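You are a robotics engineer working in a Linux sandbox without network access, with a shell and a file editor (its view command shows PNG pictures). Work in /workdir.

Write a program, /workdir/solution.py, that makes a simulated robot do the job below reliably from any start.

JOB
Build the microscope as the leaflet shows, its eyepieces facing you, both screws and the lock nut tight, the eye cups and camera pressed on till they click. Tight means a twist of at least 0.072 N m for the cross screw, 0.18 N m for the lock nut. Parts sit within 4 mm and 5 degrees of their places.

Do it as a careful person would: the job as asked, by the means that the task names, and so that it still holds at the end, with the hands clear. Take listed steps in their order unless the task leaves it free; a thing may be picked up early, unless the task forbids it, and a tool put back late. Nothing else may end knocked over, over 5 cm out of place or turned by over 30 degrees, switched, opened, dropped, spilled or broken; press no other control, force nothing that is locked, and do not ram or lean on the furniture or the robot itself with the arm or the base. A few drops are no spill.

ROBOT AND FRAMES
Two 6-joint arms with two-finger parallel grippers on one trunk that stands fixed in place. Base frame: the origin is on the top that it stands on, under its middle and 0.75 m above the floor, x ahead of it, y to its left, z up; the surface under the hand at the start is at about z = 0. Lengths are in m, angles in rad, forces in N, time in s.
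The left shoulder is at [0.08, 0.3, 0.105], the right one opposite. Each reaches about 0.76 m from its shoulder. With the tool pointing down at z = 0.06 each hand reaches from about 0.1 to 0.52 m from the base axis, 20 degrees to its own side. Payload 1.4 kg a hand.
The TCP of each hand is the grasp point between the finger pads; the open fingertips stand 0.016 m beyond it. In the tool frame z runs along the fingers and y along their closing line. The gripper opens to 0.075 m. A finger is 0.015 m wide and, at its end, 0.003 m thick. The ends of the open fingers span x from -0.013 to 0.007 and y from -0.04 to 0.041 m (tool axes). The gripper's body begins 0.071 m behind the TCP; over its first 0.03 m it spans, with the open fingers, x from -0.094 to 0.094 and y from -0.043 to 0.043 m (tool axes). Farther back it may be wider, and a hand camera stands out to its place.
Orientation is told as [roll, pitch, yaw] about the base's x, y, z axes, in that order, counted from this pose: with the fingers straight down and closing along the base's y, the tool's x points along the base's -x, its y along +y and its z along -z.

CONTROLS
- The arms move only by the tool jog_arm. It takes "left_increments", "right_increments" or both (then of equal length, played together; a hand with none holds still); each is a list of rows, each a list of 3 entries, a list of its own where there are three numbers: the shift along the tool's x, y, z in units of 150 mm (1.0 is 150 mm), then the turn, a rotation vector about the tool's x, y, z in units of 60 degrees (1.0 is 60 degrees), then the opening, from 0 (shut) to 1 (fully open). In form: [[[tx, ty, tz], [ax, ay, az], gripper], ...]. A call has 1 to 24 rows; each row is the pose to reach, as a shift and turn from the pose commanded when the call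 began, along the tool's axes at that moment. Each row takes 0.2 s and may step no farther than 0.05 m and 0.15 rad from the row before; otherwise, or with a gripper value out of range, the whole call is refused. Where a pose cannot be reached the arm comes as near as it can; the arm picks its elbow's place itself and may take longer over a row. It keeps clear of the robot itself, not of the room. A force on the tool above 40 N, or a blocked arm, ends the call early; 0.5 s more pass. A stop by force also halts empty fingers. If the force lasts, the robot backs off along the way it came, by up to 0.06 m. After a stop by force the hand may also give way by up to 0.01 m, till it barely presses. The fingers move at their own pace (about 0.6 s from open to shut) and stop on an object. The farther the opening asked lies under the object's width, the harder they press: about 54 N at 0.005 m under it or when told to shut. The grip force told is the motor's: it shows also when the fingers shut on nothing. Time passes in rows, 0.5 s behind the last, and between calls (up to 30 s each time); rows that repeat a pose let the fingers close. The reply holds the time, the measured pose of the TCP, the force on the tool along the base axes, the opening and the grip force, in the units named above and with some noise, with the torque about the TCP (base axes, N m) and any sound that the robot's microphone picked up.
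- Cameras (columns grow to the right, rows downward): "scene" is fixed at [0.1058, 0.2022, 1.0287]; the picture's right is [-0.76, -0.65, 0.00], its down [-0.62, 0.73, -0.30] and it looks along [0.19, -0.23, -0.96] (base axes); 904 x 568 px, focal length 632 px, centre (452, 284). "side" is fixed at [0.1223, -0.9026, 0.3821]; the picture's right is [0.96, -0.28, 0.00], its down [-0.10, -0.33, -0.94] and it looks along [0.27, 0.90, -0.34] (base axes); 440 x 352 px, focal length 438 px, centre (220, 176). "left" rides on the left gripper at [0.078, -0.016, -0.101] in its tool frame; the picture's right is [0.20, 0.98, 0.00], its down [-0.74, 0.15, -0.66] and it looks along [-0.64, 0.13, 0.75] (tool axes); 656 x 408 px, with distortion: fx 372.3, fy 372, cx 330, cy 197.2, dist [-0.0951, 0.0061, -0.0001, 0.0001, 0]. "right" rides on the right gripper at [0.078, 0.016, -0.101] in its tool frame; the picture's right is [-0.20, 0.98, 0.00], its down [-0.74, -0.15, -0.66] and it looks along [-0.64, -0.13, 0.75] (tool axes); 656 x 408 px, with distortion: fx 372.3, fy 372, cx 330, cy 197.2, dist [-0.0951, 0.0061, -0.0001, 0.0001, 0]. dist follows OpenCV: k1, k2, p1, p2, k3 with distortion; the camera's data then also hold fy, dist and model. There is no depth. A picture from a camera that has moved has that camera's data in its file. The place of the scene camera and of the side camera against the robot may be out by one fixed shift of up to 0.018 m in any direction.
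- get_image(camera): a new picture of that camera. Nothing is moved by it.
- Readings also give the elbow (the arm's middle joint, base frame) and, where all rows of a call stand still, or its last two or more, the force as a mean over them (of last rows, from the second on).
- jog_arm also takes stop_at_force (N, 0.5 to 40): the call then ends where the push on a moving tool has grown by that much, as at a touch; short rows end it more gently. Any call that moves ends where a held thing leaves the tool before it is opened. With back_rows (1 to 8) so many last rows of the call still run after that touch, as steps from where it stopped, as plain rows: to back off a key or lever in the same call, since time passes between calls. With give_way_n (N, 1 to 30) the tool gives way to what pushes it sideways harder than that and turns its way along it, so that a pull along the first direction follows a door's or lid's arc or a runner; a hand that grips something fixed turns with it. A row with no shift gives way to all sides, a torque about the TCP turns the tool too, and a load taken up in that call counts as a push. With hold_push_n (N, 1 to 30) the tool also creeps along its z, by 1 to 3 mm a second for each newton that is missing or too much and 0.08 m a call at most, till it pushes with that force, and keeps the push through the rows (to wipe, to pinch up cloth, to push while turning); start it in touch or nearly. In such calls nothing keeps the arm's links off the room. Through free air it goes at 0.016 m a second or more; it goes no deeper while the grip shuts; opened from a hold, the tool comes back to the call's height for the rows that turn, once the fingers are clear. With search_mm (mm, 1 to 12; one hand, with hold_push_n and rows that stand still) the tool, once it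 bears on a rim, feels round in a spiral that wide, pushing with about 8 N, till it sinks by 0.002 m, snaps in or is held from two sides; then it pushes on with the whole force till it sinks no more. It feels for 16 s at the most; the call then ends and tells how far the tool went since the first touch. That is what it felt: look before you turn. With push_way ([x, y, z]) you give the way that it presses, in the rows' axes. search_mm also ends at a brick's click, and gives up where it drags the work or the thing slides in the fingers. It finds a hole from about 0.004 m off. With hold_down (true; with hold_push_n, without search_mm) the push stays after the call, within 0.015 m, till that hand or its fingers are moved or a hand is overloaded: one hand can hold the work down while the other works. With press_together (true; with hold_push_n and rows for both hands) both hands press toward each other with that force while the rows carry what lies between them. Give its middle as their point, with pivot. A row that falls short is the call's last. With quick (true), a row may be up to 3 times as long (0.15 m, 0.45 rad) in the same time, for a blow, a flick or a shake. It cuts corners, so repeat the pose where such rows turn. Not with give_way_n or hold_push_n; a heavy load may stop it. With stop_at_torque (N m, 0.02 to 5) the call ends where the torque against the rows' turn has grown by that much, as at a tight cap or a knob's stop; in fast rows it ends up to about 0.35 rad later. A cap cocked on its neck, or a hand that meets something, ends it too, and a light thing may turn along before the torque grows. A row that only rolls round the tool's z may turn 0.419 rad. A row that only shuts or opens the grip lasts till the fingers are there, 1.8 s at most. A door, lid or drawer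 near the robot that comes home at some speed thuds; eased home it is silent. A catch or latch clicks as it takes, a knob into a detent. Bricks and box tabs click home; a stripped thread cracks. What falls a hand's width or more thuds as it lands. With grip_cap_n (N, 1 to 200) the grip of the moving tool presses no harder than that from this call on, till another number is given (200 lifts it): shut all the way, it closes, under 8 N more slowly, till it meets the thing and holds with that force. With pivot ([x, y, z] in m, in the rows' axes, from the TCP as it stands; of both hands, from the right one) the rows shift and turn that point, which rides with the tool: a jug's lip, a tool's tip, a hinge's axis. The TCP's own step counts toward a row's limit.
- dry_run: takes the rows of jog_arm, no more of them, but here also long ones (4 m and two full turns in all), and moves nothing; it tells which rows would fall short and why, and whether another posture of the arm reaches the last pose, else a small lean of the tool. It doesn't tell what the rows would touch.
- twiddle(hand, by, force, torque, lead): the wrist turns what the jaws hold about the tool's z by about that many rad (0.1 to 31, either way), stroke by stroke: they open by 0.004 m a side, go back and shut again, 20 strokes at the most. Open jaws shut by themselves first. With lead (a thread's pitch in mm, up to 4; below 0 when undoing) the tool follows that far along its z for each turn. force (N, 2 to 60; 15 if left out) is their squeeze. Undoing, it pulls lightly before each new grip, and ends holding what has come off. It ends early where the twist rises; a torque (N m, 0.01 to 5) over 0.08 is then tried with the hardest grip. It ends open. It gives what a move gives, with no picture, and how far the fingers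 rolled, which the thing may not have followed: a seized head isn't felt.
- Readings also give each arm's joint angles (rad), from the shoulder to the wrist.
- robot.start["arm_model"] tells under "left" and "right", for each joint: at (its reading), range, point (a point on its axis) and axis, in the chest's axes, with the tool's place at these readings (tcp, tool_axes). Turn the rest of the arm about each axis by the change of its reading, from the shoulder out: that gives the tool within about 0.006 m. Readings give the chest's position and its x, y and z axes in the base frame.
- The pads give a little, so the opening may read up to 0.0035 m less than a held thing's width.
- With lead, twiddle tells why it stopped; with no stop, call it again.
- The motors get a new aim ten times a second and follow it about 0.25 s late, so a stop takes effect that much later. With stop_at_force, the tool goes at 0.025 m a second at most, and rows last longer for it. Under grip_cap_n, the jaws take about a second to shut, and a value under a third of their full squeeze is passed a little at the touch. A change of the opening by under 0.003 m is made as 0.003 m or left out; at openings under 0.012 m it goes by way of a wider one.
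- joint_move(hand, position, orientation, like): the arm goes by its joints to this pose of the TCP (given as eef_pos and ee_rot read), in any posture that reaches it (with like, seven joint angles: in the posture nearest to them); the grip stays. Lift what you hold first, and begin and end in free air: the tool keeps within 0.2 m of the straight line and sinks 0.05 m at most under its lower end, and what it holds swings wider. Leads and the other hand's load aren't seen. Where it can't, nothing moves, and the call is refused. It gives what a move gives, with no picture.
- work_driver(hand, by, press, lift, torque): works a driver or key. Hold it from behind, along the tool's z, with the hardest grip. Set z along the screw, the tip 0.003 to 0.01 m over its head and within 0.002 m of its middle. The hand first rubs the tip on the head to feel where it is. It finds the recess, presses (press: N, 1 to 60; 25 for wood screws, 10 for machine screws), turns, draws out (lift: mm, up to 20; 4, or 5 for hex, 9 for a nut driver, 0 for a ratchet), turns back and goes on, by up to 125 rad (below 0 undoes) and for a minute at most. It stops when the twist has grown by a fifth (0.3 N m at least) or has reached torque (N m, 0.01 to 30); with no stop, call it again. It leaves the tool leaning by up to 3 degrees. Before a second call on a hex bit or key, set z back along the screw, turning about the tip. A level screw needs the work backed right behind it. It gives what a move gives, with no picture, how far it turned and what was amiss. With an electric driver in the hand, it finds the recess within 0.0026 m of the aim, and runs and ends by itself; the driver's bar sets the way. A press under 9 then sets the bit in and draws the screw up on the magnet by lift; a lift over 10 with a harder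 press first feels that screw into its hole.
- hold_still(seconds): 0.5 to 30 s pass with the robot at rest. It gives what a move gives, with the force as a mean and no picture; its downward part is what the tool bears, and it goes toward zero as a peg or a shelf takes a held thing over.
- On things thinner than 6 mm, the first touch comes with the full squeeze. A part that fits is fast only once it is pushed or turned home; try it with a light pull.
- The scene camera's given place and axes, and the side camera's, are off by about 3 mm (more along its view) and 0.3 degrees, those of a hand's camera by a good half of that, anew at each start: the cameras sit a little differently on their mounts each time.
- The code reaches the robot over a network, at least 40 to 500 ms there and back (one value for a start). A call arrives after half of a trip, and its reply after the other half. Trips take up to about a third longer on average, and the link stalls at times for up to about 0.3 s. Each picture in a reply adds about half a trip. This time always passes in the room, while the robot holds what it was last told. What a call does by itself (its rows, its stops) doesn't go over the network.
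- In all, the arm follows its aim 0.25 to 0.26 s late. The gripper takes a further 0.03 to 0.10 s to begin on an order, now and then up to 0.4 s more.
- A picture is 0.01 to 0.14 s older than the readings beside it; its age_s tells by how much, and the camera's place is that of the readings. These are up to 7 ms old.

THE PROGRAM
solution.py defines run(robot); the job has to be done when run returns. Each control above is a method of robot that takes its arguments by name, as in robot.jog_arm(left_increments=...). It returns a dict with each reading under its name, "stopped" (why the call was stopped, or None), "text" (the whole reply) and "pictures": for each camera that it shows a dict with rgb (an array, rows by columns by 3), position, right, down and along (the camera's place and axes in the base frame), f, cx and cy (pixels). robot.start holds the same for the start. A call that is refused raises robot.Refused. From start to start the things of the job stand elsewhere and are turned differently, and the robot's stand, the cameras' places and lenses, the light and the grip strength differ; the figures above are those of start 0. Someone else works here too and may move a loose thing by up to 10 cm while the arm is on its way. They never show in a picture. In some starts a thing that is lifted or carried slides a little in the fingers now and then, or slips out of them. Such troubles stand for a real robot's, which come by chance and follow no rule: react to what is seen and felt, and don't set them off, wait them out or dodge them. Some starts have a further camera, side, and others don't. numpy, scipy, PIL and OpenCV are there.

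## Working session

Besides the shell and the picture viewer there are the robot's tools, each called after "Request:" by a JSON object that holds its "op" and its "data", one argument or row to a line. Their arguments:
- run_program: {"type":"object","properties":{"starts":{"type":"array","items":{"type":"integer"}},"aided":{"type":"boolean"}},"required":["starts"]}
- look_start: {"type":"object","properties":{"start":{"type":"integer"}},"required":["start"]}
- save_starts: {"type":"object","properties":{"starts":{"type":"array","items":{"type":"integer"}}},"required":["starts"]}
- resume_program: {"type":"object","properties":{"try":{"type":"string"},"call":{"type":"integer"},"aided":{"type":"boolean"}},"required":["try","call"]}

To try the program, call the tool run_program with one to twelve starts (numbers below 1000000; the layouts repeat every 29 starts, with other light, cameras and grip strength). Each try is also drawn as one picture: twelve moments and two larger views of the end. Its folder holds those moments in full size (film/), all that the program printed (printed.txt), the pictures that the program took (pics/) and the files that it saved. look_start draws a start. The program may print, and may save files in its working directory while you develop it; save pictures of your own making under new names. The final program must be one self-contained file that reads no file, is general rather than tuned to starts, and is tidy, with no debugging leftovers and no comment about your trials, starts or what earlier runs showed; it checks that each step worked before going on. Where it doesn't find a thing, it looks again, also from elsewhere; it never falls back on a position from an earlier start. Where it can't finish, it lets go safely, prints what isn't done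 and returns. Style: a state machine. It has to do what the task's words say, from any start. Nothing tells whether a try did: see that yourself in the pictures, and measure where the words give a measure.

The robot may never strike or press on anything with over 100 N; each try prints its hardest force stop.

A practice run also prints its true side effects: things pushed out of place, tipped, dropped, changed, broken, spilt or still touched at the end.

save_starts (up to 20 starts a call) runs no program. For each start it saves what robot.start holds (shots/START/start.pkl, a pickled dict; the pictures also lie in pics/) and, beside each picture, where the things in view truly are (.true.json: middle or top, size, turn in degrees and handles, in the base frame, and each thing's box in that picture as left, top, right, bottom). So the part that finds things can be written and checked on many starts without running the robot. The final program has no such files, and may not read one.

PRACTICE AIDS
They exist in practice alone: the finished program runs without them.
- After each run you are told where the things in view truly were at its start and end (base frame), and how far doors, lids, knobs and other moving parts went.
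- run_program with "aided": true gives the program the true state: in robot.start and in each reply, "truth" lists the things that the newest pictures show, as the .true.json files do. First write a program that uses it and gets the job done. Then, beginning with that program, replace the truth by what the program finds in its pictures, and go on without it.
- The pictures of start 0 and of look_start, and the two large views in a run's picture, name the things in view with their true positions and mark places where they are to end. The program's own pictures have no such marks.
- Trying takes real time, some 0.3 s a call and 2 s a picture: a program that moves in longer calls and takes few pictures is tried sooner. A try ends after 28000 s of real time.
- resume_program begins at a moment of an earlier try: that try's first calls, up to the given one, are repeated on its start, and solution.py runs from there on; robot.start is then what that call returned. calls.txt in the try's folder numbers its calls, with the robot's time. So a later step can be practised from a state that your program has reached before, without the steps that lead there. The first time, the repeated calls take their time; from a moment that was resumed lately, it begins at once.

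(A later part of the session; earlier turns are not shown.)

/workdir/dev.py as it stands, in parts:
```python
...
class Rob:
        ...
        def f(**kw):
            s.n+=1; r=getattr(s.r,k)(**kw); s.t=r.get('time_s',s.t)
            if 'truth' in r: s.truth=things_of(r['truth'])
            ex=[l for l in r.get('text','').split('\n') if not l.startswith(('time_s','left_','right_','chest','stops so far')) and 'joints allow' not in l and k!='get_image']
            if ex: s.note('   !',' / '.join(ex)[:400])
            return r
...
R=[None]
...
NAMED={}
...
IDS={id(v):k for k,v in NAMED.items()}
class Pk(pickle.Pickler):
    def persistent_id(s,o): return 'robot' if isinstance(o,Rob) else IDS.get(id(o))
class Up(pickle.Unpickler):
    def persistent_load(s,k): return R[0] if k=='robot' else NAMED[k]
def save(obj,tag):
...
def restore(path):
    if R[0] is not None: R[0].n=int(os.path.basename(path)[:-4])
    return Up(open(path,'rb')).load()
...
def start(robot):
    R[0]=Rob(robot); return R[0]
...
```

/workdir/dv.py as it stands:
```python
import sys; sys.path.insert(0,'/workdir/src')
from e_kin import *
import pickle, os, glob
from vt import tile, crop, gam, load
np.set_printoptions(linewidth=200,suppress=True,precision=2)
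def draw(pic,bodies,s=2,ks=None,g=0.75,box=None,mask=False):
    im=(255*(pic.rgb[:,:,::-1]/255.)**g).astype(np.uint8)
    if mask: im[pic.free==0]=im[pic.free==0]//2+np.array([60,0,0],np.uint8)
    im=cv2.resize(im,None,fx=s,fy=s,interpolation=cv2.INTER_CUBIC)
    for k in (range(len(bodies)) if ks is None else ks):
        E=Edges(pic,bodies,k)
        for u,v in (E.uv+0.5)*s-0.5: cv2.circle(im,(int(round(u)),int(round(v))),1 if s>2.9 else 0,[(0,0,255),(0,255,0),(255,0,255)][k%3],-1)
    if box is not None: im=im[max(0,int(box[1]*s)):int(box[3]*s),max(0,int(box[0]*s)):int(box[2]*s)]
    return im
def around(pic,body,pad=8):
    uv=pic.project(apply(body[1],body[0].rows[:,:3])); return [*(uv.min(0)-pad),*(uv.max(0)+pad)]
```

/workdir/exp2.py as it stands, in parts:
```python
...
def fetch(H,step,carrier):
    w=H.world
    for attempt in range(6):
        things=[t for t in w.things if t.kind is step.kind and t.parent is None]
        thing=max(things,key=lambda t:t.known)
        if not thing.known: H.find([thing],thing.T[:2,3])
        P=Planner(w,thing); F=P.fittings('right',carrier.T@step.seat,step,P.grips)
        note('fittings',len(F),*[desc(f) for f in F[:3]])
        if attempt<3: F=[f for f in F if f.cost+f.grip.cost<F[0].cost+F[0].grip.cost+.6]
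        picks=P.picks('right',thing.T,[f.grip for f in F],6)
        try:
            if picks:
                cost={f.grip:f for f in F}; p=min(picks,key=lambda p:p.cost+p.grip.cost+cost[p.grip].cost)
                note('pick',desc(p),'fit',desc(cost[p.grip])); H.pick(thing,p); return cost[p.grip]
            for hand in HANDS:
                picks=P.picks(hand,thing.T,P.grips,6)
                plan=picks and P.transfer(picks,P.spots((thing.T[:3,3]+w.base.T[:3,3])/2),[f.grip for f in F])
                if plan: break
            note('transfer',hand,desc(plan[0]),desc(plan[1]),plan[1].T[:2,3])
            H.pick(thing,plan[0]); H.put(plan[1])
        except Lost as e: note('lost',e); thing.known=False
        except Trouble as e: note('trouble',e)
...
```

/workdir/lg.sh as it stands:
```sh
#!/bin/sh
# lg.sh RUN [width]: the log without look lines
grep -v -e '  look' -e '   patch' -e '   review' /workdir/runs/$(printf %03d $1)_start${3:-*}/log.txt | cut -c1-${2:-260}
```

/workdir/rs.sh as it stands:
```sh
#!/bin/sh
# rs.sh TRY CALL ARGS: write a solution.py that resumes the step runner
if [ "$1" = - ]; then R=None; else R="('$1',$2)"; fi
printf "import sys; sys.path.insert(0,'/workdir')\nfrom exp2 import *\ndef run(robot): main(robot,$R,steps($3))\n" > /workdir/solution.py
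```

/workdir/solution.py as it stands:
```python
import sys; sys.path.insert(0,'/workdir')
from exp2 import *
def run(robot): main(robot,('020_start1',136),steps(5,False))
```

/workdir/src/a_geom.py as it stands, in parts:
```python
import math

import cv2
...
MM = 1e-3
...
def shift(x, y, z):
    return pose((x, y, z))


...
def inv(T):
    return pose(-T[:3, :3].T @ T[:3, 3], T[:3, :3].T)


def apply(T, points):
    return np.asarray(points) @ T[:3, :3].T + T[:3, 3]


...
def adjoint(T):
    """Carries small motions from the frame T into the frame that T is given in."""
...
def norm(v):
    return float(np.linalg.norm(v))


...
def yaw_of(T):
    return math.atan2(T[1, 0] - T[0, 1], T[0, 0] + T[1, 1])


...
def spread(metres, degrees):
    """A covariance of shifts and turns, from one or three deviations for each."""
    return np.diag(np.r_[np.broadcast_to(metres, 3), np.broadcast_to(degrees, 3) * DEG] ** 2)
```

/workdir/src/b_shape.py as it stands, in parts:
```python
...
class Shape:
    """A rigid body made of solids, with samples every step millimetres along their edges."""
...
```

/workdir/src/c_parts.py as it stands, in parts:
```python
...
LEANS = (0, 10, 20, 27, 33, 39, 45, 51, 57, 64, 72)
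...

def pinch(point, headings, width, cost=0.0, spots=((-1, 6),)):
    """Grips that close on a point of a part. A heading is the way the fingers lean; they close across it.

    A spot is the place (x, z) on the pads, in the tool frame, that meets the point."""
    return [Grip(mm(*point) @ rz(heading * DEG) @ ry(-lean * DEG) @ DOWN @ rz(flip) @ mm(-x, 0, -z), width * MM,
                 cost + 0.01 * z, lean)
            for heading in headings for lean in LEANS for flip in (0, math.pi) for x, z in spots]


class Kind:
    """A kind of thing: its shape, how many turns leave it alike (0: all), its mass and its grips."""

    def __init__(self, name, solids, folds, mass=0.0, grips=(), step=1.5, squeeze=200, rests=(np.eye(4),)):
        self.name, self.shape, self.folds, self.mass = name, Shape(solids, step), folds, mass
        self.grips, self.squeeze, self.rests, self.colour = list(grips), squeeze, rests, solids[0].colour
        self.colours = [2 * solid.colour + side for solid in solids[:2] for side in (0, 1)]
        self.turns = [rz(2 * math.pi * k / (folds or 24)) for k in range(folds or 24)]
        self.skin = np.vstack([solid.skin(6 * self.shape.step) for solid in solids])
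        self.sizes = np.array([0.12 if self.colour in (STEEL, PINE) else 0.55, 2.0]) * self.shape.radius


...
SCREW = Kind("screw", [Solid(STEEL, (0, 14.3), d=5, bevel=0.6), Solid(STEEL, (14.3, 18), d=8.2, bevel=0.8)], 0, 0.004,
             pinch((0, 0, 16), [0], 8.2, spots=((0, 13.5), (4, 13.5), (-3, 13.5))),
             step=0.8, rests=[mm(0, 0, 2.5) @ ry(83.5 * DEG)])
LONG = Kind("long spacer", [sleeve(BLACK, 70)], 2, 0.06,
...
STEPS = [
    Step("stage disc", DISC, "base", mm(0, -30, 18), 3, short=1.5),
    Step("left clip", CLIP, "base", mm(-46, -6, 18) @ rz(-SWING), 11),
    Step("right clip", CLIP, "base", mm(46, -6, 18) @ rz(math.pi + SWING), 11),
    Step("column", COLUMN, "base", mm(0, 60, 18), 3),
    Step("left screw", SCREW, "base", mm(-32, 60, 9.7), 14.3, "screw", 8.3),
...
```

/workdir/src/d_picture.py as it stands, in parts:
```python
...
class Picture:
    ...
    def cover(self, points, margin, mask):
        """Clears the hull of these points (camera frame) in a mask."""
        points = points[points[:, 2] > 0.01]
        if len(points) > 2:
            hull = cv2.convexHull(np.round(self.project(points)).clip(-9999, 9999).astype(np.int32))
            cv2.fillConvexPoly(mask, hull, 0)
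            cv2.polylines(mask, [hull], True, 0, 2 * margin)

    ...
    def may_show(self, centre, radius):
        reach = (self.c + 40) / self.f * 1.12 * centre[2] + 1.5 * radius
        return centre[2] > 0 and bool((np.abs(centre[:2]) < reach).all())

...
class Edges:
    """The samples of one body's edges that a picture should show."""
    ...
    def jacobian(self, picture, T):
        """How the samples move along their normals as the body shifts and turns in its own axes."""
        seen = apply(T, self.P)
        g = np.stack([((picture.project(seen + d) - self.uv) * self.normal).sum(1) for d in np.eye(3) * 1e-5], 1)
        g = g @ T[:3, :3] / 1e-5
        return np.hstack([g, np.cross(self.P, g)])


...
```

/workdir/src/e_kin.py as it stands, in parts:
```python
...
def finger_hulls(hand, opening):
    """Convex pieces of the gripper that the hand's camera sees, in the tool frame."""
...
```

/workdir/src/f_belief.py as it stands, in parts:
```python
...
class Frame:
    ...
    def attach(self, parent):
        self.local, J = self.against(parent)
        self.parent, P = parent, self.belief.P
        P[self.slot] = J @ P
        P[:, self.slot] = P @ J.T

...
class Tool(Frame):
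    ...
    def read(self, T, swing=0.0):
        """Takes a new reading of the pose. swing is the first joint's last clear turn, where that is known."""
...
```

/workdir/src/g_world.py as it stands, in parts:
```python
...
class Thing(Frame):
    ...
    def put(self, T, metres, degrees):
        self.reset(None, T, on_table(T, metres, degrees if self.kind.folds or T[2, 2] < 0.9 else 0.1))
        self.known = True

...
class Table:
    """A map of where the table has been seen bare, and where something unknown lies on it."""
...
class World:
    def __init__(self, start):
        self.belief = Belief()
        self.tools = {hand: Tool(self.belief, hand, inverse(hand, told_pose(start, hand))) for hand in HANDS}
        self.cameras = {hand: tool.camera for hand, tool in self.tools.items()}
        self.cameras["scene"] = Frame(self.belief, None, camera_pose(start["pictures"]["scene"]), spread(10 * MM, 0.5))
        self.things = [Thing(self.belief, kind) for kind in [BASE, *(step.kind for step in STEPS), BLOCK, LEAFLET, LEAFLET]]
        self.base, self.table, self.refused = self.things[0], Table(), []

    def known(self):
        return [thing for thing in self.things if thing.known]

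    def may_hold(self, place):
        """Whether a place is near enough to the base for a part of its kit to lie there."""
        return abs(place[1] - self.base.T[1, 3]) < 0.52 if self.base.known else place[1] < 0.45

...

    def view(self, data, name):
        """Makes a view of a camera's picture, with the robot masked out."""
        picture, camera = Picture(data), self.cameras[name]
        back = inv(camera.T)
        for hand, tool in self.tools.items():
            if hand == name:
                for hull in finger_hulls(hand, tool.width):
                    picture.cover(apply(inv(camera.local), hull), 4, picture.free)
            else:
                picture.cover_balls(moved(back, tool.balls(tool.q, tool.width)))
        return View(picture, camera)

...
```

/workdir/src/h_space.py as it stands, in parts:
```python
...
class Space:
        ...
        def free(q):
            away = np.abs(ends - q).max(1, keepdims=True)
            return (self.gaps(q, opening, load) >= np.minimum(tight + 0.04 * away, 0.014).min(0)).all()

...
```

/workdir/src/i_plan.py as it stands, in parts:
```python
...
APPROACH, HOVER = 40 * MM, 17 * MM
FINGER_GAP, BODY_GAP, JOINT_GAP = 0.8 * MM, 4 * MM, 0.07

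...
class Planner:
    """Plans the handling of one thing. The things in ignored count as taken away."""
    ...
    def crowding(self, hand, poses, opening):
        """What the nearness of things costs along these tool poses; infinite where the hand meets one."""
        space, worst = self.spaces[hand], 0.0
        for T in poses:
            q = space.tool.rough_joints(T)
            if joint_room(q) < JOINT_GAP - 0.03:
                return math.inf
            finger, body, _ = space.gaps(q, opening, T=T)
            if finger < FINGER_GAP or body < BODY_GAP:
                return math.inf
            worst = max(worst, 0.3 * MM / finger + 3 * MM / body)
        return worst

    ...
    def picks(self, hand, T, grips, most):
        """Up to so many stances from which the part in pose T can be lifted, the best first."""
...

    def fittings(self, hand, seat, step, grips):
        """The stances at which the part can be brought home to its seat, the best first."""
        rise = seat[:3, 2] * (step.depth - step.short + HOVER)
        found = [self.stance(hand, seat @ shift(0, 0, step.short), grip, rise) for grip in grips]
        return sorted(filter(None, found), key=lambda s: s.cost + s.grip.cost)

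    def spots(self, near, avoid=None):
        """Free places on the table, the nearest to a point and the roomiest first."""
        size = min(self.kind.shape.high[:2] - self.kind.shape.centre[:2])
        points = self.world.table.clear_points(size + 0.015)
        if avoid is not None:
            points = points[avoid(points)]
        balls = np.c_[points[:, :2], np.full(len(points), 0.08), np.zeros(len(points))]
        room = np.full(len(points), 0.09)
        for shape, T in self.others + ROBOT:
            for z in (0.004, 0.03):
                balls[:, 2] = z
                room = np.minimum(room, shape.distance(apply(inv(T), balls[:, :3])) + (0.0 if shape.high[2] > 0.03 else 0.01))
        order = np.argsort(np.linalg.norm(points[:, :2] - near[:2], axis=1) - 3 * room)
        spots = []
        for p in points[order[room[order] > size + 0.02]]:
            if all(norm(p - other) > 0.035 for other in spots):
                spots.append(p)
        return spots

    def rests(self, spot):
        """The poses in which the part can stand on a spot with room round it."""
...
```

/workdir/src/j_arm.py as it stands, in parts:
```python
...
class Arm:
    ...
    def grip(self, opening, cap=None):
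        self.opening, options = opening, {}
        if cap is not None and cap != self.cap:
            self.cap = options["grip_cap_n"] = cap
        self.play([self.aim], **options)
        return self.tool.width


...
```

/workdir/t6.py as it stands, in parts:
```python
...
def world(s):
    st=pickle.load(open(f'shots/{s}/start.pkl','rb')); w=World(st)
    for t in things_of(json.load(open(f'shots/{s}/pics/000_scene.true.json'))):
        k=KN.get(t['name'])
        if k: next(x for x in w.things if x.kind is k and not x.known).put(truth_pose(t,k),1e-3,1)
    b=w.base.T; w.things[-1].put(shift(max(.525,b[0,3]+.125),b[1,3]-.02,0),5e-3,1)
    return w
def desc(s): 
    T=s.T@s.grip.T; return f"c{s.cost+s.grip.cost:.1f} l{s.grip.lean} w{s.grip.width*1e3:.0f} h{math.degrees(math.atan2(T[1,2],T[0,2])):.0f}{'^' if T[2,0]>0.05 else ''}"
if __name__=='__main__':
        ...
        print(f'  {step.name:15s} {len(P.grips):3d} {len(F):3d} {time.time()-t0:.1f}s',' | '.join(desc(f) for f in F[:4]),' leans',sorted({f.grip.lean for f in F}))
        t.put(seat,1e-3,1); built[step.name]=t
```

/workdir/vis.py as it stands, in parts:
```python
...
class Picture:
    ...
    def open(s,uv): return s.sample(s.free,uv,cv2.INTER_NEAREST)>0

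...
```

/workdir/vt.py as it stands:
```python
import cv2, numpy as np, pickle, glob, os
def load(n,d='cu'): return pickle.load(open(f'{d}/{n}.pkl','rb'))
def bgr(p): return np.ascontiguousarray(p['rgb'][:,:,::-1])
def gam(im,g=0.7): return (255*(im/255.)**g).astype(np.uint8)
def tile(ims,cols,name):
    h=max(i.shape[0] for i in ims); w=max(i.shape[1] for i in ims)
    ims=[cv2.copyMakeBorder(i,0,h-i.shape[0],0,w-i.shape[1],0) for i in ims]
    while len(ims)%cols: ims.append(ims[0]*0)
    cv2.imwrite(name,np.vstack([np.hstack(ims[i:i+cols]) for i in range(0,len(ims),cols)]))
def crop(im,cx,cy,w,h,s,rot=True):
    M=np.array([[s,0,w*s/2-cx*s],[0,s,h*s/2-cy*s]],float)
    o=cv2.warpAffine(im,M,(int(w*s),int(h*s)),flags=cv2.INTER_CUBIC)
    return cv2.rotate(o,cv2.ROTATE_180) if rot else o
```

View /workdir/start0/pics/000_scene.png

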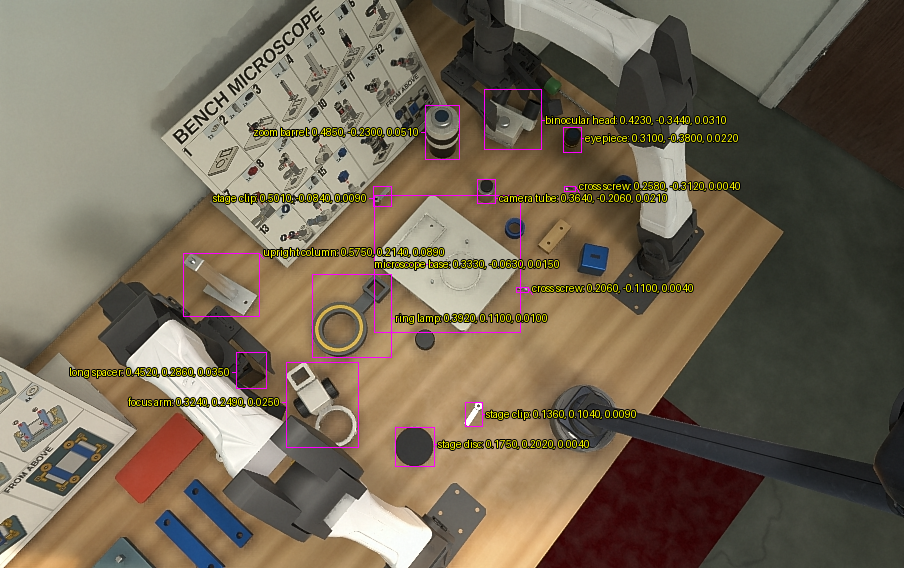

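```bash
cd /workdir; python3 - <<'E'
import re
p='src/i_plan.py'; s=open(p).read()
old=s[s.index("    def fittings(self"):s.index("    def spots(self")]
new='''    def blindness(self, stance, step):
        """How unsure the hand's camera leaves the end of a part that hangs over its seat."""
        T = stance.T @ shift(0, 0, step.depth - step.short + 4 * MM)
        tool, picture = T @ stance.grip.T, self.world.blank(stance.hand, stance.grip.width)
        back = inv(tool @ MOUNT[stance.hand])
        bodies = [(self.kind.shape, T)] + [(t.shape, t.T) for t in self.world.built()]
        seen, firmness = [(shape, back @ X) for shape, X in bodies], np.zeros((2, 6, 6))
        for k, (shape, X) in enumerate(seen):
            if picture.may_show(apply(X, shape.centre), shape.radius):
                edges = Edges(picture, seen, k)
                J = edges.jacobian(picture, X) @ adjoint(inv(bodies[k][1]) @ T)
                firmness[min(k, 1)] += (J.T * edges.weight * edges.plain) @ J * 0.2
        A = adjoint(inv(T) @ tool)
        priors = [A @ spread(metres, degrees) @ A.T for metres, degrees in ((1 * MM, 2), (2 * MM, 0.5))]
        doubt = sum(np.linalg.inv(np.linalg.inv(P) + H) for P, H in zip(priors, firmness))
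        return math.sqrt(doubt[0, 0] + doubt[1, 1])

    def fittings(self, hand, seat, step, grips):
        """The stances at which the part can be brought home to its seat, the best first."""
        rise = seat[:3, 2] * (step.depth - step.short + HOVER)
        found = list(filter(None, [self.stance(hand, seat @ shift(0, 0, step.short), grip, rise) for grip in grips]))
        for stance in found:
            stance.blind = self.blindness(stance, step)
            stance.cost += stance.blind / MM
        return sorted(found, key=lambda s: s.cost + s.grip.cost)

'''
s=s.replace(old,new); open(p,'w').write(s)
p='src/g_world.py'; s=open(p).read()
s=s.replace('''    def may_hold(self''','''    def built(self):
        return [thing for thing in self.known() if thing is self.base or isinstance(thing.parent, Thing)]

    def may_hold(self''')
s=s.replace('''    def view(self, data, name):
        """Makes a view of a camera's picture, with the robot masked out."""
        picture, camera = Picture(data), self.cameras[name]
        back = inv(camera.T)
        for hand, tool in self.tools.items():
            if hand == name:
                for hull in finger_hulls(hand, tool.width):
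                    picture.cover(apply(inv(camera.local), hull), 4, picture.free)
''','''    def hide_fingers(self, picture, hand, opening):
        for hull in finger_hulls(hand, opening):
            picture.cover(apply(inv(self.cameras[hand].local), hull), 4, picture.free)

    def blank(self, hand, opening):
        """A picture that only tells which part of a hand camera's view the fingers leave free."""
        picture = copy.copy(self.blanks[hand])
        picture.free = picture.free.copy()
        self.hide_fingers(picture, hand, opening)
        return picture

    def view(self, data, name):
        """Makes a view of a camera's picture, with the robot masked out."""
        picture, camera = Picture(data), self.cameras[name]
        back = inv(camera.T)
        for hand, tool in self.tools.items():
            if hand == name:
                self.hide_fingers(picture, hand, tool.width)
''')
s=s.replace('''        self.base, self.table, self.refused = self.things[0], Table(), []
''','''        self.base, self.table, self.refused = self.things[0], Table(), []
        self.blanks = {hand: Picture(start["pictures"][hand]) for hand in HANDS}
''')
open(p,'w').write(s)
p='src/a_geom.py'; s=open(p).read(); s=s.replace("import math\n","import copy\nimport math\n",1); open(p,'w').write(s)
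p='dev.py'; s=open(p).read()
s=s.replace('''    def persistent_id(s,o): return 'robot' if isinstance(o,Rob) else IDS.get(id(o))''','''    def persistent_id(s,o): return 'robot' if isinstance(o,Rob) else 'blanks' if type(o) is dict and isinstance(o.get('right'),Picture) else IDS.get(id(o))''')
s=s.replace('''    def persistent_load(s,k): return R[0] if k=='robot' else NAMED[k]''','''    def persistent_load(s,k): return R[0] if k=='robot' else World.blanks if k=='blanks' else NAMED[k]
World.blanks={h:Picture(pickle.load(open('/workdir/shots/1/start.pkl','rb'))['pictures'][h]) for h in HANDS}''')
open(p,'w').write(s)
p='t6.py'; s=open(p).read()
s=s.replace('''{'^' if T[2,0]>0.05 else ''}"''','''{'^' if T[2,0]>0.05 else ''} z{s.grip.T[2,3]*1e3:.0f}"+(f" b{s.blind*1e3:.1f}" if hasattr(s,'blind') else '')''')
s=s.replace("t.put(seat,1e-3,1); built[step.name]=t","t.put(seat,1e-3,1); t.attach(built[step.carrier]); built[step.name]=t")
open(p,'w').write(s)
E
python3 t6.py 1 0 | cut -c1-250
```

```text
start 1 [ 0.36 -0.38] -92.0
  stage disc       66  12 0.5s c1.0 l0 w60 h0 z20 b0.4 | c1.0 l0 w60 h0 z20 b0.4 | c1.1 l0 w60 h0 z20 b0.5 | c1.1 l0 w60 h0 z20 b0.5  leans [0, 10, 20, 27]
  left clip       282 100 1.1s c1.3 l27 w12 h-120^ z19 b0.6 | c1.3 l20 w12 h-120^ z19 b0.7 | c1.3 l20 w12 h60^ z19 b0.6 | c1.3 l10 w12 h-120^ z20 b0.8  leans [0, 10, 20, 27, 33, 39, 45, 51, 57]
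  right clip      282  74 0.9s c1.3 l10 w12 h116^ z20 b0.8 | c1.4 l20 w12 h116^ z19 b0.7 | c1.4 l0 w12 h0 z20 b1.0 | c1.4 l0 w12 h0 z20 b1.0  leans [0, 10, 20, 27, 33, 39, 45, 51, 57]
  column          118  31 0.4s c0.9 l51 w20 h-92^ z55 b0.4 | c1.0 l57 w20 h-92^ z54 b0.4 | c1.1 l20 w20 h-92^ z86 b0.4 | c1.1 l27 w20 h-92^ z86 b0.4  leans [20, 27, 33, 39, 45, 51, 57, 64, 72]
  left screw       66  23 0.9s c1.8 l10 w8 h-122^ z29 b0.9 | c2.0 l0 w8 h0 z30 b1.0 | c2.0 l0 w8 h0 z30 b1.0 | c2.0 l0 w8 h0 z30 b1.0  leans [0, 10, 20, 33, 39, 45, 51, 57]
  right screw      66  30 1.1s c1.8 l10 w8 h58^ z29 b0.9 | c1.9 l0 w8 h0 z30 b1.0 | c1.9 l0 w8 h0 z30 b1.0 | c2.0 l57 w8 h43 z27 b1.3  leans [0, 10, 20, 27, 33, 39, 45, 51, 57]
  long spacer      88   2 0.1s c2.9 l64 w36 h-2 z47 b2.1 | c3.8 l64 w36 h-2 z60 b3.1  leans [64]
  ring lamp        58   1 0.0s c2.7 l33 w22 h-2 z16 b1.7  leans [33]
  short spacer     44   5 0.1s c2.4 l33 w36 h-2 z20 b1.7 | c2.5 l27 w36 h-2 z21 b1.5 | c2.5 l39 w36 h-2 z19 b1.9 | c2.6 l45 w36 h-2 z19 b2.0  leans [27, 33, 39, 45, 51]
  focus arm        78  15 0.2s c1.6 l27 w66 h-2 z30 b1.2 | c1.6 l20 w66 h-2 z30 b1.1 | c1.6 l33 w66 h-2 z30 b1.2 | c1.6 l39 w66 h-2 z29 b1.3  leans [20, 27, 33, 39, 45, 51, 57, 64, 72]
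  lock nut         22  15 0.4s c1.3 l51 w32 h43^ z16 b0.6 | c1.3 l57 w32 h43^ z15 b0.6 | c1.3 l45 w32 h43^ z17 b0.7 | c1.4 l72 w32 h-77^ z12 b0.7  leans [27, 33, 39, 45, 51, 57, 64, 72]
  zoom barrel      22  13 0.5s c1.3 l64 w58 h28^ z82 b0.5 | c1.5 l27 w58 h-17 z83 b1.1 | c1.5 l57 w58 h28^ z82 b0.8 | c1.7 l33 w58 h-17 z82 b1.3  leans [27, 33, 39, 45, 51, 57, 64, 72]
  binocular head   79   4 0.2s c1.1 l45 w56 h-2 z31 b0.7 | c1.1 l39 w56 h-2 z31 b0.7 | c1.5 l27 w56 h-2 z32 b1.0 | c1.6 l33 w56 h-2 z31 b1.2  leans [27, 33, 39, 45]
  left eyepiece    22   6 0.3s c1.1 l0 w28 h-2 z40 b0.6 | c1.1 l0 w28 h-2 z40 b0.6 | c1.2 l10 w28 h-16 z40 b0.6 | c1.2 l10 w28 h-5 z40 b0.6  leans [0, 10, 20, 27]
  right eyepiece   22  11 0.4s c1.1 l10 w28 h-15 z40 b0.6 | c1.1 l10 w28 h-8 z40 b0.6 | c1.2 l0 w28 h-2 z40 b0.6 | c1.2 l0 w28 h-2 z40 b0.6  leans [0, 10, 20, 27, 33, 39, 45]
  left eye cup     22   6 0.3s c1.2 l10 w34 h-16 z19 b0.5 | c1.2 l0 w34 h-2 z19 b0.6 | c1.2 l0 w34 h-2 z19 b0.6 | c1.3 l10 w34 h-5 z19 b0.7  leans [0, 10, 20, 27]
  right eye cup    22  13 0.7s c1.1 l10 w34 h-16 z19 b0.5 | c1.1 l20 w34 h-31^ z18 b0.5 | c1.3 l0 w34 h-2 z19 b0.6 | c1.3 l0 w34 h-2 z19 b0.6  leans [0, 10, 20, 27, 33, 39, 45]
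  camera tube      22   5 0.2s c1.4 l33 w30 h-17 z27 b0.9 | c1.6 l39 w30 h-17 z27 b1.1 | c2.0 l45 w30 h-17 z27 b1.6 | c2.3 l51 w30 h-17 z26 b1.8  leans [33, 39, 45, 51, 57]
  camera           44   5 0.1s c1.2 l51 w40 h-2 z33 b0.8 | c1.5 l57 w40 h-2 z32 b1.1 | c1.5 l72 w40 h-2 z31 b1.0 | c1.6 l64 w40 h-2 z32 b1.1  leans [45, 51, 57, 64, 72]
start 0 [ 0.33 -0.06] -89.0
  stage disc       66  12 0.5s c1.0 l0 w60 h0 z20 b0.4 | c1.0 l0 w60 h0 z20 b0.4 | c1.1 l0 w60 h0 z20 b0.5 | c1.1 l0 w60 h0 z20 b0.5  leans [0, 10, 20, 27]
  left clip       282  51 0.7s c1.4 l0 w12 h0 z20 b0.9 | c1.4 l0 w12 h0 z20 b0.9 | c1.5 l10 w12 h63 z20 b1.0 | c1.5 l10 w12 h-57^ z26 b0.6  leans [0, 10, 20, 27, 33, 39, 45, 51, 57]
  right clip      282 106 1.3s c1.2 l27 w12 h119^ z19 b0.6 | c1.2 l33 w12 h119^ z19 b0.6 | c1.3 l20 w12 h119^ z19 b0.7 | c1.3 l20 w12 h-61^ z19 b0.7  leans [0, 10, 20, 27, 33, 39, 45, 51, 57]
  column          118  69 0.7s c1.1 l51 w20 h91^ z55 b0.4 | c1.1 l57 w20 h91^ z54 b0.4 | c1.3 l33 w20 h91^ z86 b0.4 | c1.3 l27 w20 h91^ z86 b0.4  leans [20, 27, 33, 39, 45, 51, 57, 64, 72]
  left screw       66   7 0.8s c2.1 l57 w8 h-29 z27 b1.3 | c2.1 l57 w8 h-29 z23 b1.3 | c2.3 l51 w8 h-44 z24 b1.3 | c2.5 l51 w8 h-44 z28 b1.4  leans [39, 45, 51, 57]
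  right screw      66  14 0.9s c2.0 l57 w8 h46 z27 b1.3 | c2.0 l57 w8 h46 z23 b1.3 | c2.1 l51 w8 h46 z24 b1.3 | c2.2 l51 w8 h46 z28 b1.4  leans [39, 45, 51, 57]
  long spacer      88  14 0.3s c1.6 l51 w32 h91^ z63 b0.8 | c1.6 l45 w32 h91^ z63 b0.8 | c1.7 l51 w32 h91^ z50 b0.8 | c1.8 l57 w32 h91^ z62 b1.0  leans [39, 45, 51, 57, 64, 72]
  ring lamp        58   1 0.0s c2.7 l33 w22 h1 z16 b1.7  leans [33]
  short spacer     44  18 0.4s c1.2 l33 w32 h91^ z21 b0.4 | c1.2 l51 w32 h91^ z19 b0.5 | c1.2 l45 w32 h91^ z20 b0.5 | c1.2 l39 w32 h91^ z21 b0.5  leans [27, 33, 39, 45, 51, 57, 64, 72]
  focus arm        78  13 0.2s c1.7 l33 w66 h1 z30 b1.2 | c1.7 l39 w66 h1 z29 b1.3 | c1.7 l27 w66 h1 z30 b1.2 | c2.3 l45 w66 h1 z29 b1.9  leans [27, 33, 39, 45, 51, 57, 64, 72]
  lock nut         22  14 0.4s c1.2 l51 w32 h-29^ z16 b0.5 | c1.3 l57 w32 h-29^ z15 b0.6 | c1.4 l45 w32 h91^ z17 b0.7 | c1.4 l64 w32 h91^ z14 b0.6  leans [27, 33, 39, 45, 51, 57, 64, 72]
  zoom barrel      22  14 0.5s c1.1 l64 w58 h-14^ z82 b0.5 | c1.1 l72 w58 h-14^ z81 b0.4 | c1.4 l57 w58 h-14^ z82 b0.8 | c1.5 l27 w58 h46 z83 b0.9  leans [27, 33, 39, 45, 51, 57, 64, 72]
  binocular head   79   3 0.1s c1.2 l45 w56 h1 z31 b0.7 | c1.2 l39 w56 h1 z31 b0.7 | c1.8 l33 w56 h1 z31 b1.2  leans [33, 39, 45]
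  left eyepiece    22  17 0.5s c1.3 l20 w28 h22 z39 b0.7 | c1.3 l10 w28 h14 z40 b0.7 | c1.4 l20 w28 h30 z40 b0.7 | c1.5 l27 w28 h33 z39 b0.8  leans [10, 20, 27, 33, 39, 45, 51, 57, 64, 72]
  right eyepiece   22  20 0.8s c1.1 l64 w28 h81^ z38 b0.6 | c1.2 l57 w28 h75^ z38 b0.6 | c1.2 l72 w28 h88^ z37 b0.6 | c1.2 l10 w28 h14 z40 b0.5  leans [10, 20, 27, 33, 39, 45, 51, 57, 64, 72]
  left eye cup     22  15 0.6s c1.2 l45 w34 h69^ z16 b0.5 | c1.2 l20 w34 h30 z18 b0.5 | c1.2 l39 w34 h60^ z17 b0.6 | c1.2 l33 w34 h51^ z17 b0.6  leans [10, 20, 27, 33, 39, 45, 51, 57, 64, 72]
  right eye cup    22  19 0.9s c1.1 l20 w34 h30 z18 b0.4 | c1.1 l57 w34 h75^ z14 b0.5 | c1.1 l51 w34 h69^ z15 b0.5 | c1.1 l64 w34 h81^ z13 b0.5  leans [10, 20, 27, 33, 39, 45, 51, 57, 64, 72]
  camera tube      22   9 0.4s c1.4 l39 w30 h46 z27 b0.9 | c1.4 l33 w30 h46 z27 b0.9 | c1.5 l51 w30 h46 z26 b1.0 | c1.6 l45 w30 h46 z27 b1.1  leans [33, 39, 45, 51, 57, 64, 72]
  camera           44   7 0.2s c1.4 l72 w40 h91 z31 b0.9 | c1.6 l72 w40 h1 z31 b1.0 | c1.6 l57 w40 h1 z32 b1.1 | c1.6 l64 w40 h1 z32 b1.1  leans [51, 57, 64, 72]
```

```bash
cd /workdir; ./rs.sh 020_start1 136 5,False
```

```text
(no output)
```

Request:
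{"op": "resume_program", "data": {
  "try": "020_start1",
  "call": 136
}}

```text
start 1: the program ran to its end; ended at 333 s after 54 calls; force stops 0; side effects: none; picture: runs/025_start1/film.png
truly, at the start (base frame, m): microscope base middle [0.361, -0.376, 0.015], turned -92.0 degrees; stage disc middle [0.166, -0.244, 0.004], turned 85.0 degrees; stage clip middle [0.087, -0.442, 0.009], turned -126.0 degrees; stage clip middle [0.15, -0.45, 0.009], turned 165.0 degrees; upright column middle [0.607, -0.025, 0.089], turned -122.0 degrees; long spacer middle [0.137, -0.125, 0.035], turned 121.0 degrees; ring lamp middle [0.422, -0.201, 0.01], turned 177.0 degrees; short spacer middle [0.478, -0.041, 0.01], turned 79.0 degrees; focus arm middle [0.253, -0.194, 0.025], turned -179.0 degrees; zoom barrel middle [0.471, -0.511, 0.051], turned 90.0 degrees; binocular head middle [0.546, -0.698, 0.031], turned 175.0 degrees; eyepiece middle [0.214, -0.631, 0.022], turned -93.0 degrees; eyepiece middle [0.41, -0.546, 0.022], turned -99.0 degrees; camera tube middle [0.3, -0.55, 0.021], turned 162.0 degrees; cross screw middle [0.517, -0.628, 0.004], turned 10.0 degrees; cross screw middle [0.31, -0.627, 0.004], turned 24.0 degrees
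truly, at the end (base frame, m): microscope base middle [0.361, -0.376, 0.015], turned -92.0 degrees; stage disc middle [0.331, -0.375, 0.022], turned 80.0 degrees; stage clip middle [0.35, -0.342, 0.027], turned -119.0 degrees; stage clip middle [0.347, -0.409, 0.027], turned 116.0 degrees; upright column middle [0.421, -0.378, 0.107], turned 88.0 degrees; long spacer middle [0.137, -0.125, 0.035], turned 121.0 degrees; ring lamp middle [0.422, -0.201, 0.01], turned 177.0 degrees; short spacer middle [0.478, -0.041, 0.01], turned 79.0 degrees; focus arm middle [0.253, -0.194, 0.025], turned -179.0 degrees; zoom barrel middle [0.471, -0.511, 0.051], turned 90.0 degrees; binocular head middle [0.546, -0.698, 0.031], turned 175.0 degrees; eyepiece middle [0.214, -0.631, 0.022], turned -93.0 degrees; eyepiece middle [0.41, -0.546, 0.022], turned -99.0 degrees; camera tube middle [0.3, -0.55, 0.021], turned 162.0 degrees; lock nut middle [0.208, -0.348, 0.009], turned 18.0 degrees; eye cup middle [0.357, -0.522, 0.008], turned 157.0 degrees
```

```bash
cd /workdir; ./lg.sh 25
```

```text
136 ===== column
136 fittings 30 c0.9 l51 w20 h-92^ z55 b0.3 c1.1 l20 w20 h-92^ z86 b0.4 c1.1 l27 w20 h-92^ z86 b0.4
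136 transfer right c0.6 l64 w20 h58 z82 c0.8 l64 w20 h90 z82 [0.51 -0.12]
149 grip column 0.0196 [-0.3 -0.1 0.3|-0.3 0.6 0.2]
154 put column [0.0 0.4 0.0|-0.0 0.2 0.2]
158 fittings 30 c0.9 l51 w20 h-92^ z55 b0.3 c1.1 l20 w20 h-92^ z86 b0.4 c1.1 l27 w20 h-92^ z86 b0.4
158 pick c0.8 l27 w20 h91^ z86 fit c1.1 l27 w20 h-92^ z86 b0.4
162   nudged short spacer 0.3008 0.5701 [-1.0 0.3 0.0|-0.0 0.0 0.2]
170 grip column 0.0196 [0.6 -0.1 -0.0|0.1 0.3 -0.3]
171 == checkpoint held t=308
174   nudged column 0.6586 0.8547 [5.4 -0.0 -2.5|0.1 -1.3 -0.3]
183 hover [-0.2 0.0 6.3|0.0 0.2 -0.1] [0.5 0.3 0.5|0.1 0.1 0.2] [-0.5 -0.3 -2.4]
184 probe [0.4 0.1 -2.5|-0.1 0.1 -0.1] [1.7 -0.4 0.4]
185 seen [-0.1 0.2 -1.8|0.1 -0.0 0.0] [1.7 -0.4 0.4]
186 home [-0.5 0.4 1.2|0.2 0.1 0.1] [3.3 1.2 3.7]
190 result True [-0.2 0.2 1.3|0.1 0.0 0.1]
190 == checkpoint done t=332
190 ===== left screw
190 fittings 16 c1.8 l10 w8 h-122^ z29 b0.9 c2.0 l0 w8 h-90 z30 b1.0 c2.0 l0 w8 h-90 z30 b1.0
190 Traceback (most recent call last):
  File "/workdir/exp2.py", line 29, in main
    try: body(rob,*(restore(f'/workdir/runs/{resume[0]}/ck/{resume[1]}.pkl') if resume else ()))
         ~~~~^^^^^^^^^^^^^^^^^^^^^^^^^^^^^^^^^^^^^^^^^^^^^^^^^^^^^^^^^^^^^^^^^^^^^^^^^^^^^^^^^^^
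  File "/workdir/exp2.py", line 39, in body
    if not arm.held: st=fetch(H,step,carrier); save((H,built,st),'held')
                        ~~~~~^^^^^^^^^^^^^^^^
  File "/workdir/exp2.py", line 22, in fetch
    note('transfer',hand,desc(plan[0]),desc(plan[1]),plan[1].T[:2,3])
                              ~~~~^^^
IndexError: list index out of range
```

```bash
cd /workdir; python3 - <<'E'
p='src/c_parts.py'; s=open(p).read()
s=s.replace('''def pinch(point, headings, width, cost=0.0, spots=((-1, 6),)):''','''def pinch(point, headings, width, cost=0.0, spots=((-1, 6),), leans=LEANS):''')
s=s.replace("for heading in headings for lean in LEANS for flip","for heading in headings for lean in leans for flip")
s=s.replace('''step=1.5, squeeze=200, rests=(np.eye(4),)):
        self.name, self.shape, self.folds, self.mass = name, Shape(solids, step), folds, mass
''','''step=1.5, squeeze=200, rests=(np.eye(4),), gap=0.8):
        self.name, self.shape, self.folds, self.mass, self.gap = name, Shape(solids, step), folds, mass, gap * MM
''')
s=s.replace('''"""A kind of thing: its shape, how many turns leave it alike (0: all), its mass and its grips."""''','''"""A kind of thing: its shape, how many turns leave it alike (0: all), its mass and its grips.

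    gap is how near the fingers may come to other things when they take it."""''')
s=s.replace('''spots=((0, 13.5), (4, 13.5), (-3, 13.5))),
             step=0.8, rests=[mm(0, 0, 2.5) @ ry(83.5 * DEG)])''','''spots=((0, 13), (4, 13.5), (-3, 13.5)), leans=LEANS + (83.5,)),
             step=0.8, rests=[mm(0, 0, 2.5) @ ry(83.5 * DEG)], gap=-0.3)''')
open(p,'w').write(s)
p='src/i_plan.py'; s=open(p).read()
s=s.replace("FINGER_GAP, BODY_GAP, JOINT_GAP = 0.8 * MM, 4 * MM, 0.07","BODY_GAP, JOINT_GAP = 4 * MM, 0.07")
s=s.replace("if finger < FINGER_GAP or","if finger < self.kind.gap or")
s=s.replace("0.3 * MM / finger +","0.3 * MM / (finger - self.kind.gap + 0.8 * MM) +")
open(p,'w').write(s)
E
cat > t23.py <<'E'
# picks of the screws at a checkpoint
from dev import *
H,built,st=restore(sys.argv[1]); w=H.world
step=STEPS[int(sys.argv[2])]
for t in w.things:
    if t.kind is step.kind and t.parent is None:
        P=Planner(w,t); F=P.fittings('right',built[step.carrier].T@step.seat,step,P.grips)
        print(t.T[:3,3],yaw_of(t.T@inv(t.kind.rests[0]))/DEG); print(' F',*[desc(f)+' x%.0f|'%(inv(f.grip.T)@mm(0,0,16))[0,3].__mul__(1e3) for f in F])
        for h in HANDS: print(' P',*[desc(p)+('*' if p.grip in [f.grip for f in F] else '')+'|' for p in P.picks(h,t.T,P.grips,30)])
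E
python3 t23.py runs/025_start1/ck/190.pkl 4
```

```text
Traceback (most recent call last):
  File "/workdir/t23.py", line 7, in <module>
    P=Planner(w,t); F=P.fittings('right',built[step.carrier].T@step.seat,step,P.grips)
                      ~~~~~~~~~~^^^^^^^^^^^^^^^^^^^^^^^^^^^^^^^^^^^^^^^^^^^^^^^^^^^^^^
  File "/workdir/src/i_plan.py", line 106, in fittings
    found = list(filter(None, [self.stance(hand, seat @ shift(0, 0, step.short), grip, rise) for grip in grips]))
                               ~~~~~~~~~~~^^^^^^^^^^^^^^^^^^^^^^^^^^^^^^^^^^^^^^^^^^^^^^^^^^
  File "/workdir/src/i_plan.py", line 57, in stance
    options = sorted((self.strain(hand, T @ turn @ grip.T) + self.strain(hand, pose(rise) @ T @ turn @ grip.T), k)
  File "/workdir/src/i_plan.py", line 57, in <genexpr>
    options = sorted((self.strain(hand, T @ turn @ grip.T) + self.strain(hand, pose(rise) @ T @ turn @ grip.T), k)
                      ~~~~~~~~~~~^^^^^^^^^^^^^^^^^^^^^^^^^
  File "/workdir/src/i_plan.py", line 38, in strain
    if room < JOINT_GAP or any(hand == h and np.abs(q - other).max() < 0.2 for h, other in self.world.refused):
                                                                                           ^^^^^^^^^^^^^^^^^^
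AttributeError: 'World' object has no attribute 'refused'
```

```bash
cd /workdir; echo "World.refused=[]" >> dev.py; python3 t23.py runs/025_start1/ck/190.pkl 4
```

```text
[ 0.53 -0.63  0.  ] -167.55002570693398
 F c1.8 l10 w8 h-122^ z29 b0.9 x4| c1.9 l0 w8 h-90 z29 b1.0 x0| c1.9 l0 w8 h-90 z29 b1.0 x0| c2.0 l0 w8 h-90 z30 b1.0 x4| c2.0 l0 w8 h-90 z30 b1.0 x4| c2.0 l10 w8 h-122^ z29 b1.0 x0| c2.1 l57 w8 h-47 z23 b1.3 x0| c2.2 l51 w8 h-47 z24 b1.3 x-0| c2.2 l57 w8 h-32 z27 b1.4 x4| c2.3 l51 w8 h-47 z28 b1.4 x4| c2.3 l10 w8 h-122^ z30 b1.3 x-3| c2.4 l39 w8 h-77^ z24 b1.5 x4| c2.5 l39 w8 h-77^ z26 b1.6 x-0| c2.5 l45 w8 h-77^ z25 b1.6 x0| c2.5 l45 w8 h-77^ z28 b1.7 x-3| c2.6 l39 w8 h-77^ z28 b1.7 x-3| c2.6 l45 w8 h-77 z23 b1.4 x-3| c2.7 l45 w8 h-77^ z23 b1.4 x4| c2.8 l45 w8 h-77 z25 b1.4 x0| c2.8 l45 w8 h-92 z28 b1.5 x4|
 P
 P
[ 0.32 -0.63  0.  ] -154.3091448150679
 F c1.8 l10 w8 h-122^ z29 b0.9 x4| c1.9 l0 w8 h-90 z29 b1.0 x0| c1.9 l0 w8 h-90 z29 b1.0 x0| c2.0 l0 w8 h-90 z30 b1.0 x4| c2.0 l0 w8 h-90 z30 b1.0 x4| c2.0 l10 w8 h-122^ z29 b1.0 x0| c2.1 l57 w8 h-47 z23 b1.3 x0| c2.2 l51 w8 h-47 z24 b1.3 x-0| c2.2 l57 w8 h-32 z27 b1.4 x4| c2.3 l51 w8 h-47 z28 b1.4 x4| c2.3 l10 w8 h-122^ z30 b1.3 x-3| c2.4 l39 w8 h-77^ z24 b1.5 x4| c2.5 l39 w8 h-77^ z26 b1.6 x-0| c2.5 l45 w8 h-77^ z25 b1.6 x0| c2.5 l45 w8 h-77^ z28 b1.7 x-3| c2.6 l39 w8 h-77^ z28 b1.7 x-3| c2.6 l45 w8 h-77 z23 b1.4 x-3| c2.7 l45 w8 h-77^ z23 b1.4 x4| c2.8 l45 w8 h-77 z25 b1.4 x0| c2.8 l45 w8 h-92 z28 b1.5 x4|
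 P c0.6 l83.5 w8 h-109 z21| c0.6 l83.5 w8 h-109 z14| c0.6 l83.5 w8 h-109 z22| c0.6 l83.5 w8 h-109 z15| c0.6 l83.5 w8 h-109 z17| c0.6 l83.5 w8 h-109 z17| c0.6 l72 w8 h26 z16| c0.7 l64 w8 h26 z18| c0.7 l57 w8 h26 z20| c0.8 l72 w8 h26^ z17| c0.8 l51 w8 h26 z21| c0.8 l45 w8 h26 z23*| c0.8 l72 w8 h26 z20| c0.8 l72 w8 h26 z23| c0.9 l39 w8 h26 z24*| c0.9 l72 w8 h26^ z20| c0.9 l72 w8 h26^ z24|
 P
```

```bash
cd /workdir; python3 - <<'E'
p='exp2.py'; s=open(p).read()
s=s.replace("thing=max(things,key=lambda t:t.known)","thing=max(things,key=lambda t:t.known-norm(t.T[:2,3]-(.35,-.3)))")
s=s.replace("if attempt<3: F=","if attempt<3 and step.kind is not SCREW: F=")
open(p,'w').write(s)
E
./rs.sh 025_start1 190 5,False
```

```text
(no output)
```

Request:
{"op": "resume_program", "data": {
  "try": "025_start1",
  "call": 190
}}

```text
start 1: the program ran to its end; ended at 333 s after 0 calls; force stops 0; side effects: none; picture: runs/026_start1/film.png
truly, at the start (base frame, m): microscope base middle [0.361, -0.376, 0.015], turned -92.0 degrees; stage disc middle [0.166, -0.244, 0.004], turned 85.0 degrees; stage clip middle [0.087, -0.442, 0.009], turned -126.0 degrees; stage clip middle [0.15, -0.45, 0.009], turned 165.0 degrees; upright column middle [0.607, -0.025, 0.089], turned -122.0 degrees; long spacer middle [0.137, -0.125, 0.035], turned 121.0 degrees; ring lamp middle [0.422, -0.201, 0.01], turned 177.0 degrees; short spacer middle [0.478, -0.041, 0.01], turned 79.0 degrees; focus arm middle [0.253, -0.194, 0.025], turned -179.0 degrees; zoom barrel middle [0.471, -0.511, 0.051], turned 90.0 degrees; binocular head middle [0.546, -0.698, 0.031], turned 175.0 degrees; eyepiece middle [0.214, -0.631, 0.022], turned -93.0 degrees; eyepiece middle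 [0.41, -0.546, 0.022], turned -99.0 degrees; camera tube middle [0.3, -0.55, 0.021], turned 162.0 degrees; cross screw middle [0.517, -0.628, 0.004], turned 10.0 degrees; cross screw middle [0.31, -0.627, 0.004], turned 24.0 degrees
truly, at the end (base frame, m): microscope base middle [0.361, -0.376, 0.015], turned -92.0 degrees; stage disc middle [0.331, -0.375, 0.022], turned 80.0 degrees; stage clip middle [0.35, -0.342, 0.027], turned -119.0 degrees; stage clip middle [0.347, -0.409, 0.027], turned 116.0 degrees; upright column middle [0.421, -0.377, 0.109], turned 88.0 degrees; long spacer middle [0.137, -0.125, 0.035], turned 121.0 degrees; ring lamp middle [0.422, -0.201, 0.01], turned 177.0 degrees; short spacer middle [0.478, -0.041, 0.01], turned 79.0 degrees; focus arm middle [0.253, -0.194, 0.025], turned -179.0 degrees; zoom barrel middle [0.471, -0.511, 0.051], turned 90.0 degrees; binocular head middle [0.546, -0.698, 0.031], turned 175.0 degrees; eyepiece middle [0.214, -0.631, 0.022], turned -93.0 degrees; eyepiece middle [0.41, -0.546, 0.022], turned -99.0 degrees; camera tube middle [0.3, -0.55, 0.021], turned 162.0 degrees; lock nut middle [0.208, -0.348, 0.009], turned 18.0 degrees; eye cup middle [0.357, -0.522, 0.008], turned 157.0 degrees
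```

```bash
cd /workdir; cat runs/026_start1/log.txt | cut -c1-220
```

```text
190 ===== left screw
190 fittings 20 c1.8 l10 w8 h-122^ z29 b0.9 c1.9 l0 w8 h-90 z29 b1.0 c1.9 l0 w8 h-90 z29 b1.0
190 pick c0.9 l39 w8 h26 z24 fit c2.4 l39 w8 h-77^ z24 b1.5
190 trouble the right arm finds no free path
190 fittings 20 c1.8 l10 w8 h-122^ z29 b0.9 c1.9 l0 w8 h-90 z29 b1.0 c1.9 l0 w8 h-90 z29 b1.0
190 pick c0.9 l39 w8 h26 z24 fit c2.4 l39 w8 h-77^ z24 b1.5
190 trouble the right arm finds no free path
190 fittings 20 c1.8 l10 w8 h-122^ z29 b0.9 c1.9 l0 w8 h-90 z29 b1.0 c1.9 l0 w8 h-90 z29 b1.0
190 pick c0.9 l39 w8 h26 z24 fit c2.4 l39 w8 h-77^ z24 b1.5
190 trouble the right arm finds no free path
190 fittings 20 c1.8 l10 w8 h-122^ z29 b0.9 c1.9 l0 w8 h-90 z29 b1.0 c1.9 l0 w8 h-90 z29 b1.0
190 pick c0.9 l39 w8 h26 z24 fit c2.4 l39 w8 h-77^ z24 b1.5
190 trouble the right arm finds no free path
190 fittings 20 c1.8 l10 w8 h-122^ z29 b0.9 c1.9 l0 w8 h-90 z29 b1.0 c1.9 l0 w8 h-90 z29 b1.0
190 pick c0.9 l39 w8 h26 z24 fit c2.4 l39 w8 h-77^ z24 b1.5
190 trouble the right arm finds no free path
190 fittings 20 c1.8 l10 w8 h-122^ z29 b0.9 c1.9 l0 w8 h-90 z29 b1.0 c1.9 l0 w8 h-90 z29 b1.0
190 pick c0.9 l39 w8 h26 z24 fit c2.4 l39 w8 h-77^ z24 b1.5
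190 trouble the right arm finds no free path
190 == checkpoint held t=0
190 Traceback (most recent call last):
  File "/workdir/exp2.py", line 29, in main
    try: body(rob,*(restore(f'/workdir/runs/{resume[0]}/ck/{resume[1]}.pkl') if resume else ()))
         ~~~~^^^^^^^^^^^^^^^^^^^^^^^^^^^^^^^^^^^^^^^^^^^^^^^^^^^^^^^^^^^^^^^^^^^^^^^^^^^^^^^^^^^
  File "/workdir/exp2.py", line 40, in body
    F=Fitting(H,step,carrier,st); F.hover(); F.enter(); F.slide()
  File "/workdir/src/l_fit.py", line 9, in __init__
    self.arm = hands.arms[stance.hand]
                          ^^^^^^^^^^^
AttributeError: 'NoneType' object has no attribute 'hand'
```

```bash
cd /workdir; python3 ov.py 25 182 185 190 -s 1; grep -n look runs/025_start1/log.txt | tail -5; ls runs/025_start1/o | tail -8
```

```text
14:165   look arm:288/0.66 colum:156/0.81 lamp:135/0.83 space:86/0.54
18:174   look base:159/0.85 arm:164/0.53 colum:156/0.85 disc:108/0.59 clip:80/0.86 clip:72/0.91 lamp:17/0.64
19:177   look base:160/0.77 colum:166/0.85 arm:144/0.46 disc:108/0.64 clip:80/0.77 clip:73/0.91 lamp:15/0.52
22:185   look base:175/0.87 colum:167/0.86 arm:128/0.43 disc:107/0.62 clip:83/0.83 clip:76/0.90 lamp:13/0.44
25:190   look base:213/0.84 arm:217/0.61 colum:124/0.93 disc:96/0.55 lamp:87/0.64 clip:68/0.86 clip:65/0.93 nut:32/0.94
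152.z
158.z
162.z
165.z
174.z
177.z
185.z
190.zTraceback (most recent call last):
  File "/workdir/ov.py", line 10, in <module>
    w,d,name=replay(a[0],n); v=w.view(d,name)
             ~~~~~~^^^^^^^^
  File "/workdir/dev.py", line 63, in replay
    w,d,name=Up(io.BytesIO(zlib.decompress(open(f'{rundir(r)}/o/{n}.z','rb').read()))).load(); d['rgb']=cv2.imdecode(d['rgb'],1)
                                           ~~~~^^^^^^^^^^^^^^^^^^^^^^^^^^^^^
FileNotFoundError: [Errno 2] No such file or directory: '/workdir/runs/025_start1/o/182.z'
```

```bash
cd /workdir; python3 ov.py 25 185 190 -s 1.05
```

```text
185 base:175/0.87 colum:167/0.86 arm:128/0.43 disc:107/0.62 clip:83/0.83 clip:76/0.90 lamp:13/0.44
190 base:213/0.84 arm:217/0.61 colum:124/0.93 disc:96/0.55 lamp:87/0.64 clip:68/0.86 clip:65/0.93 nut:32/0.94
```

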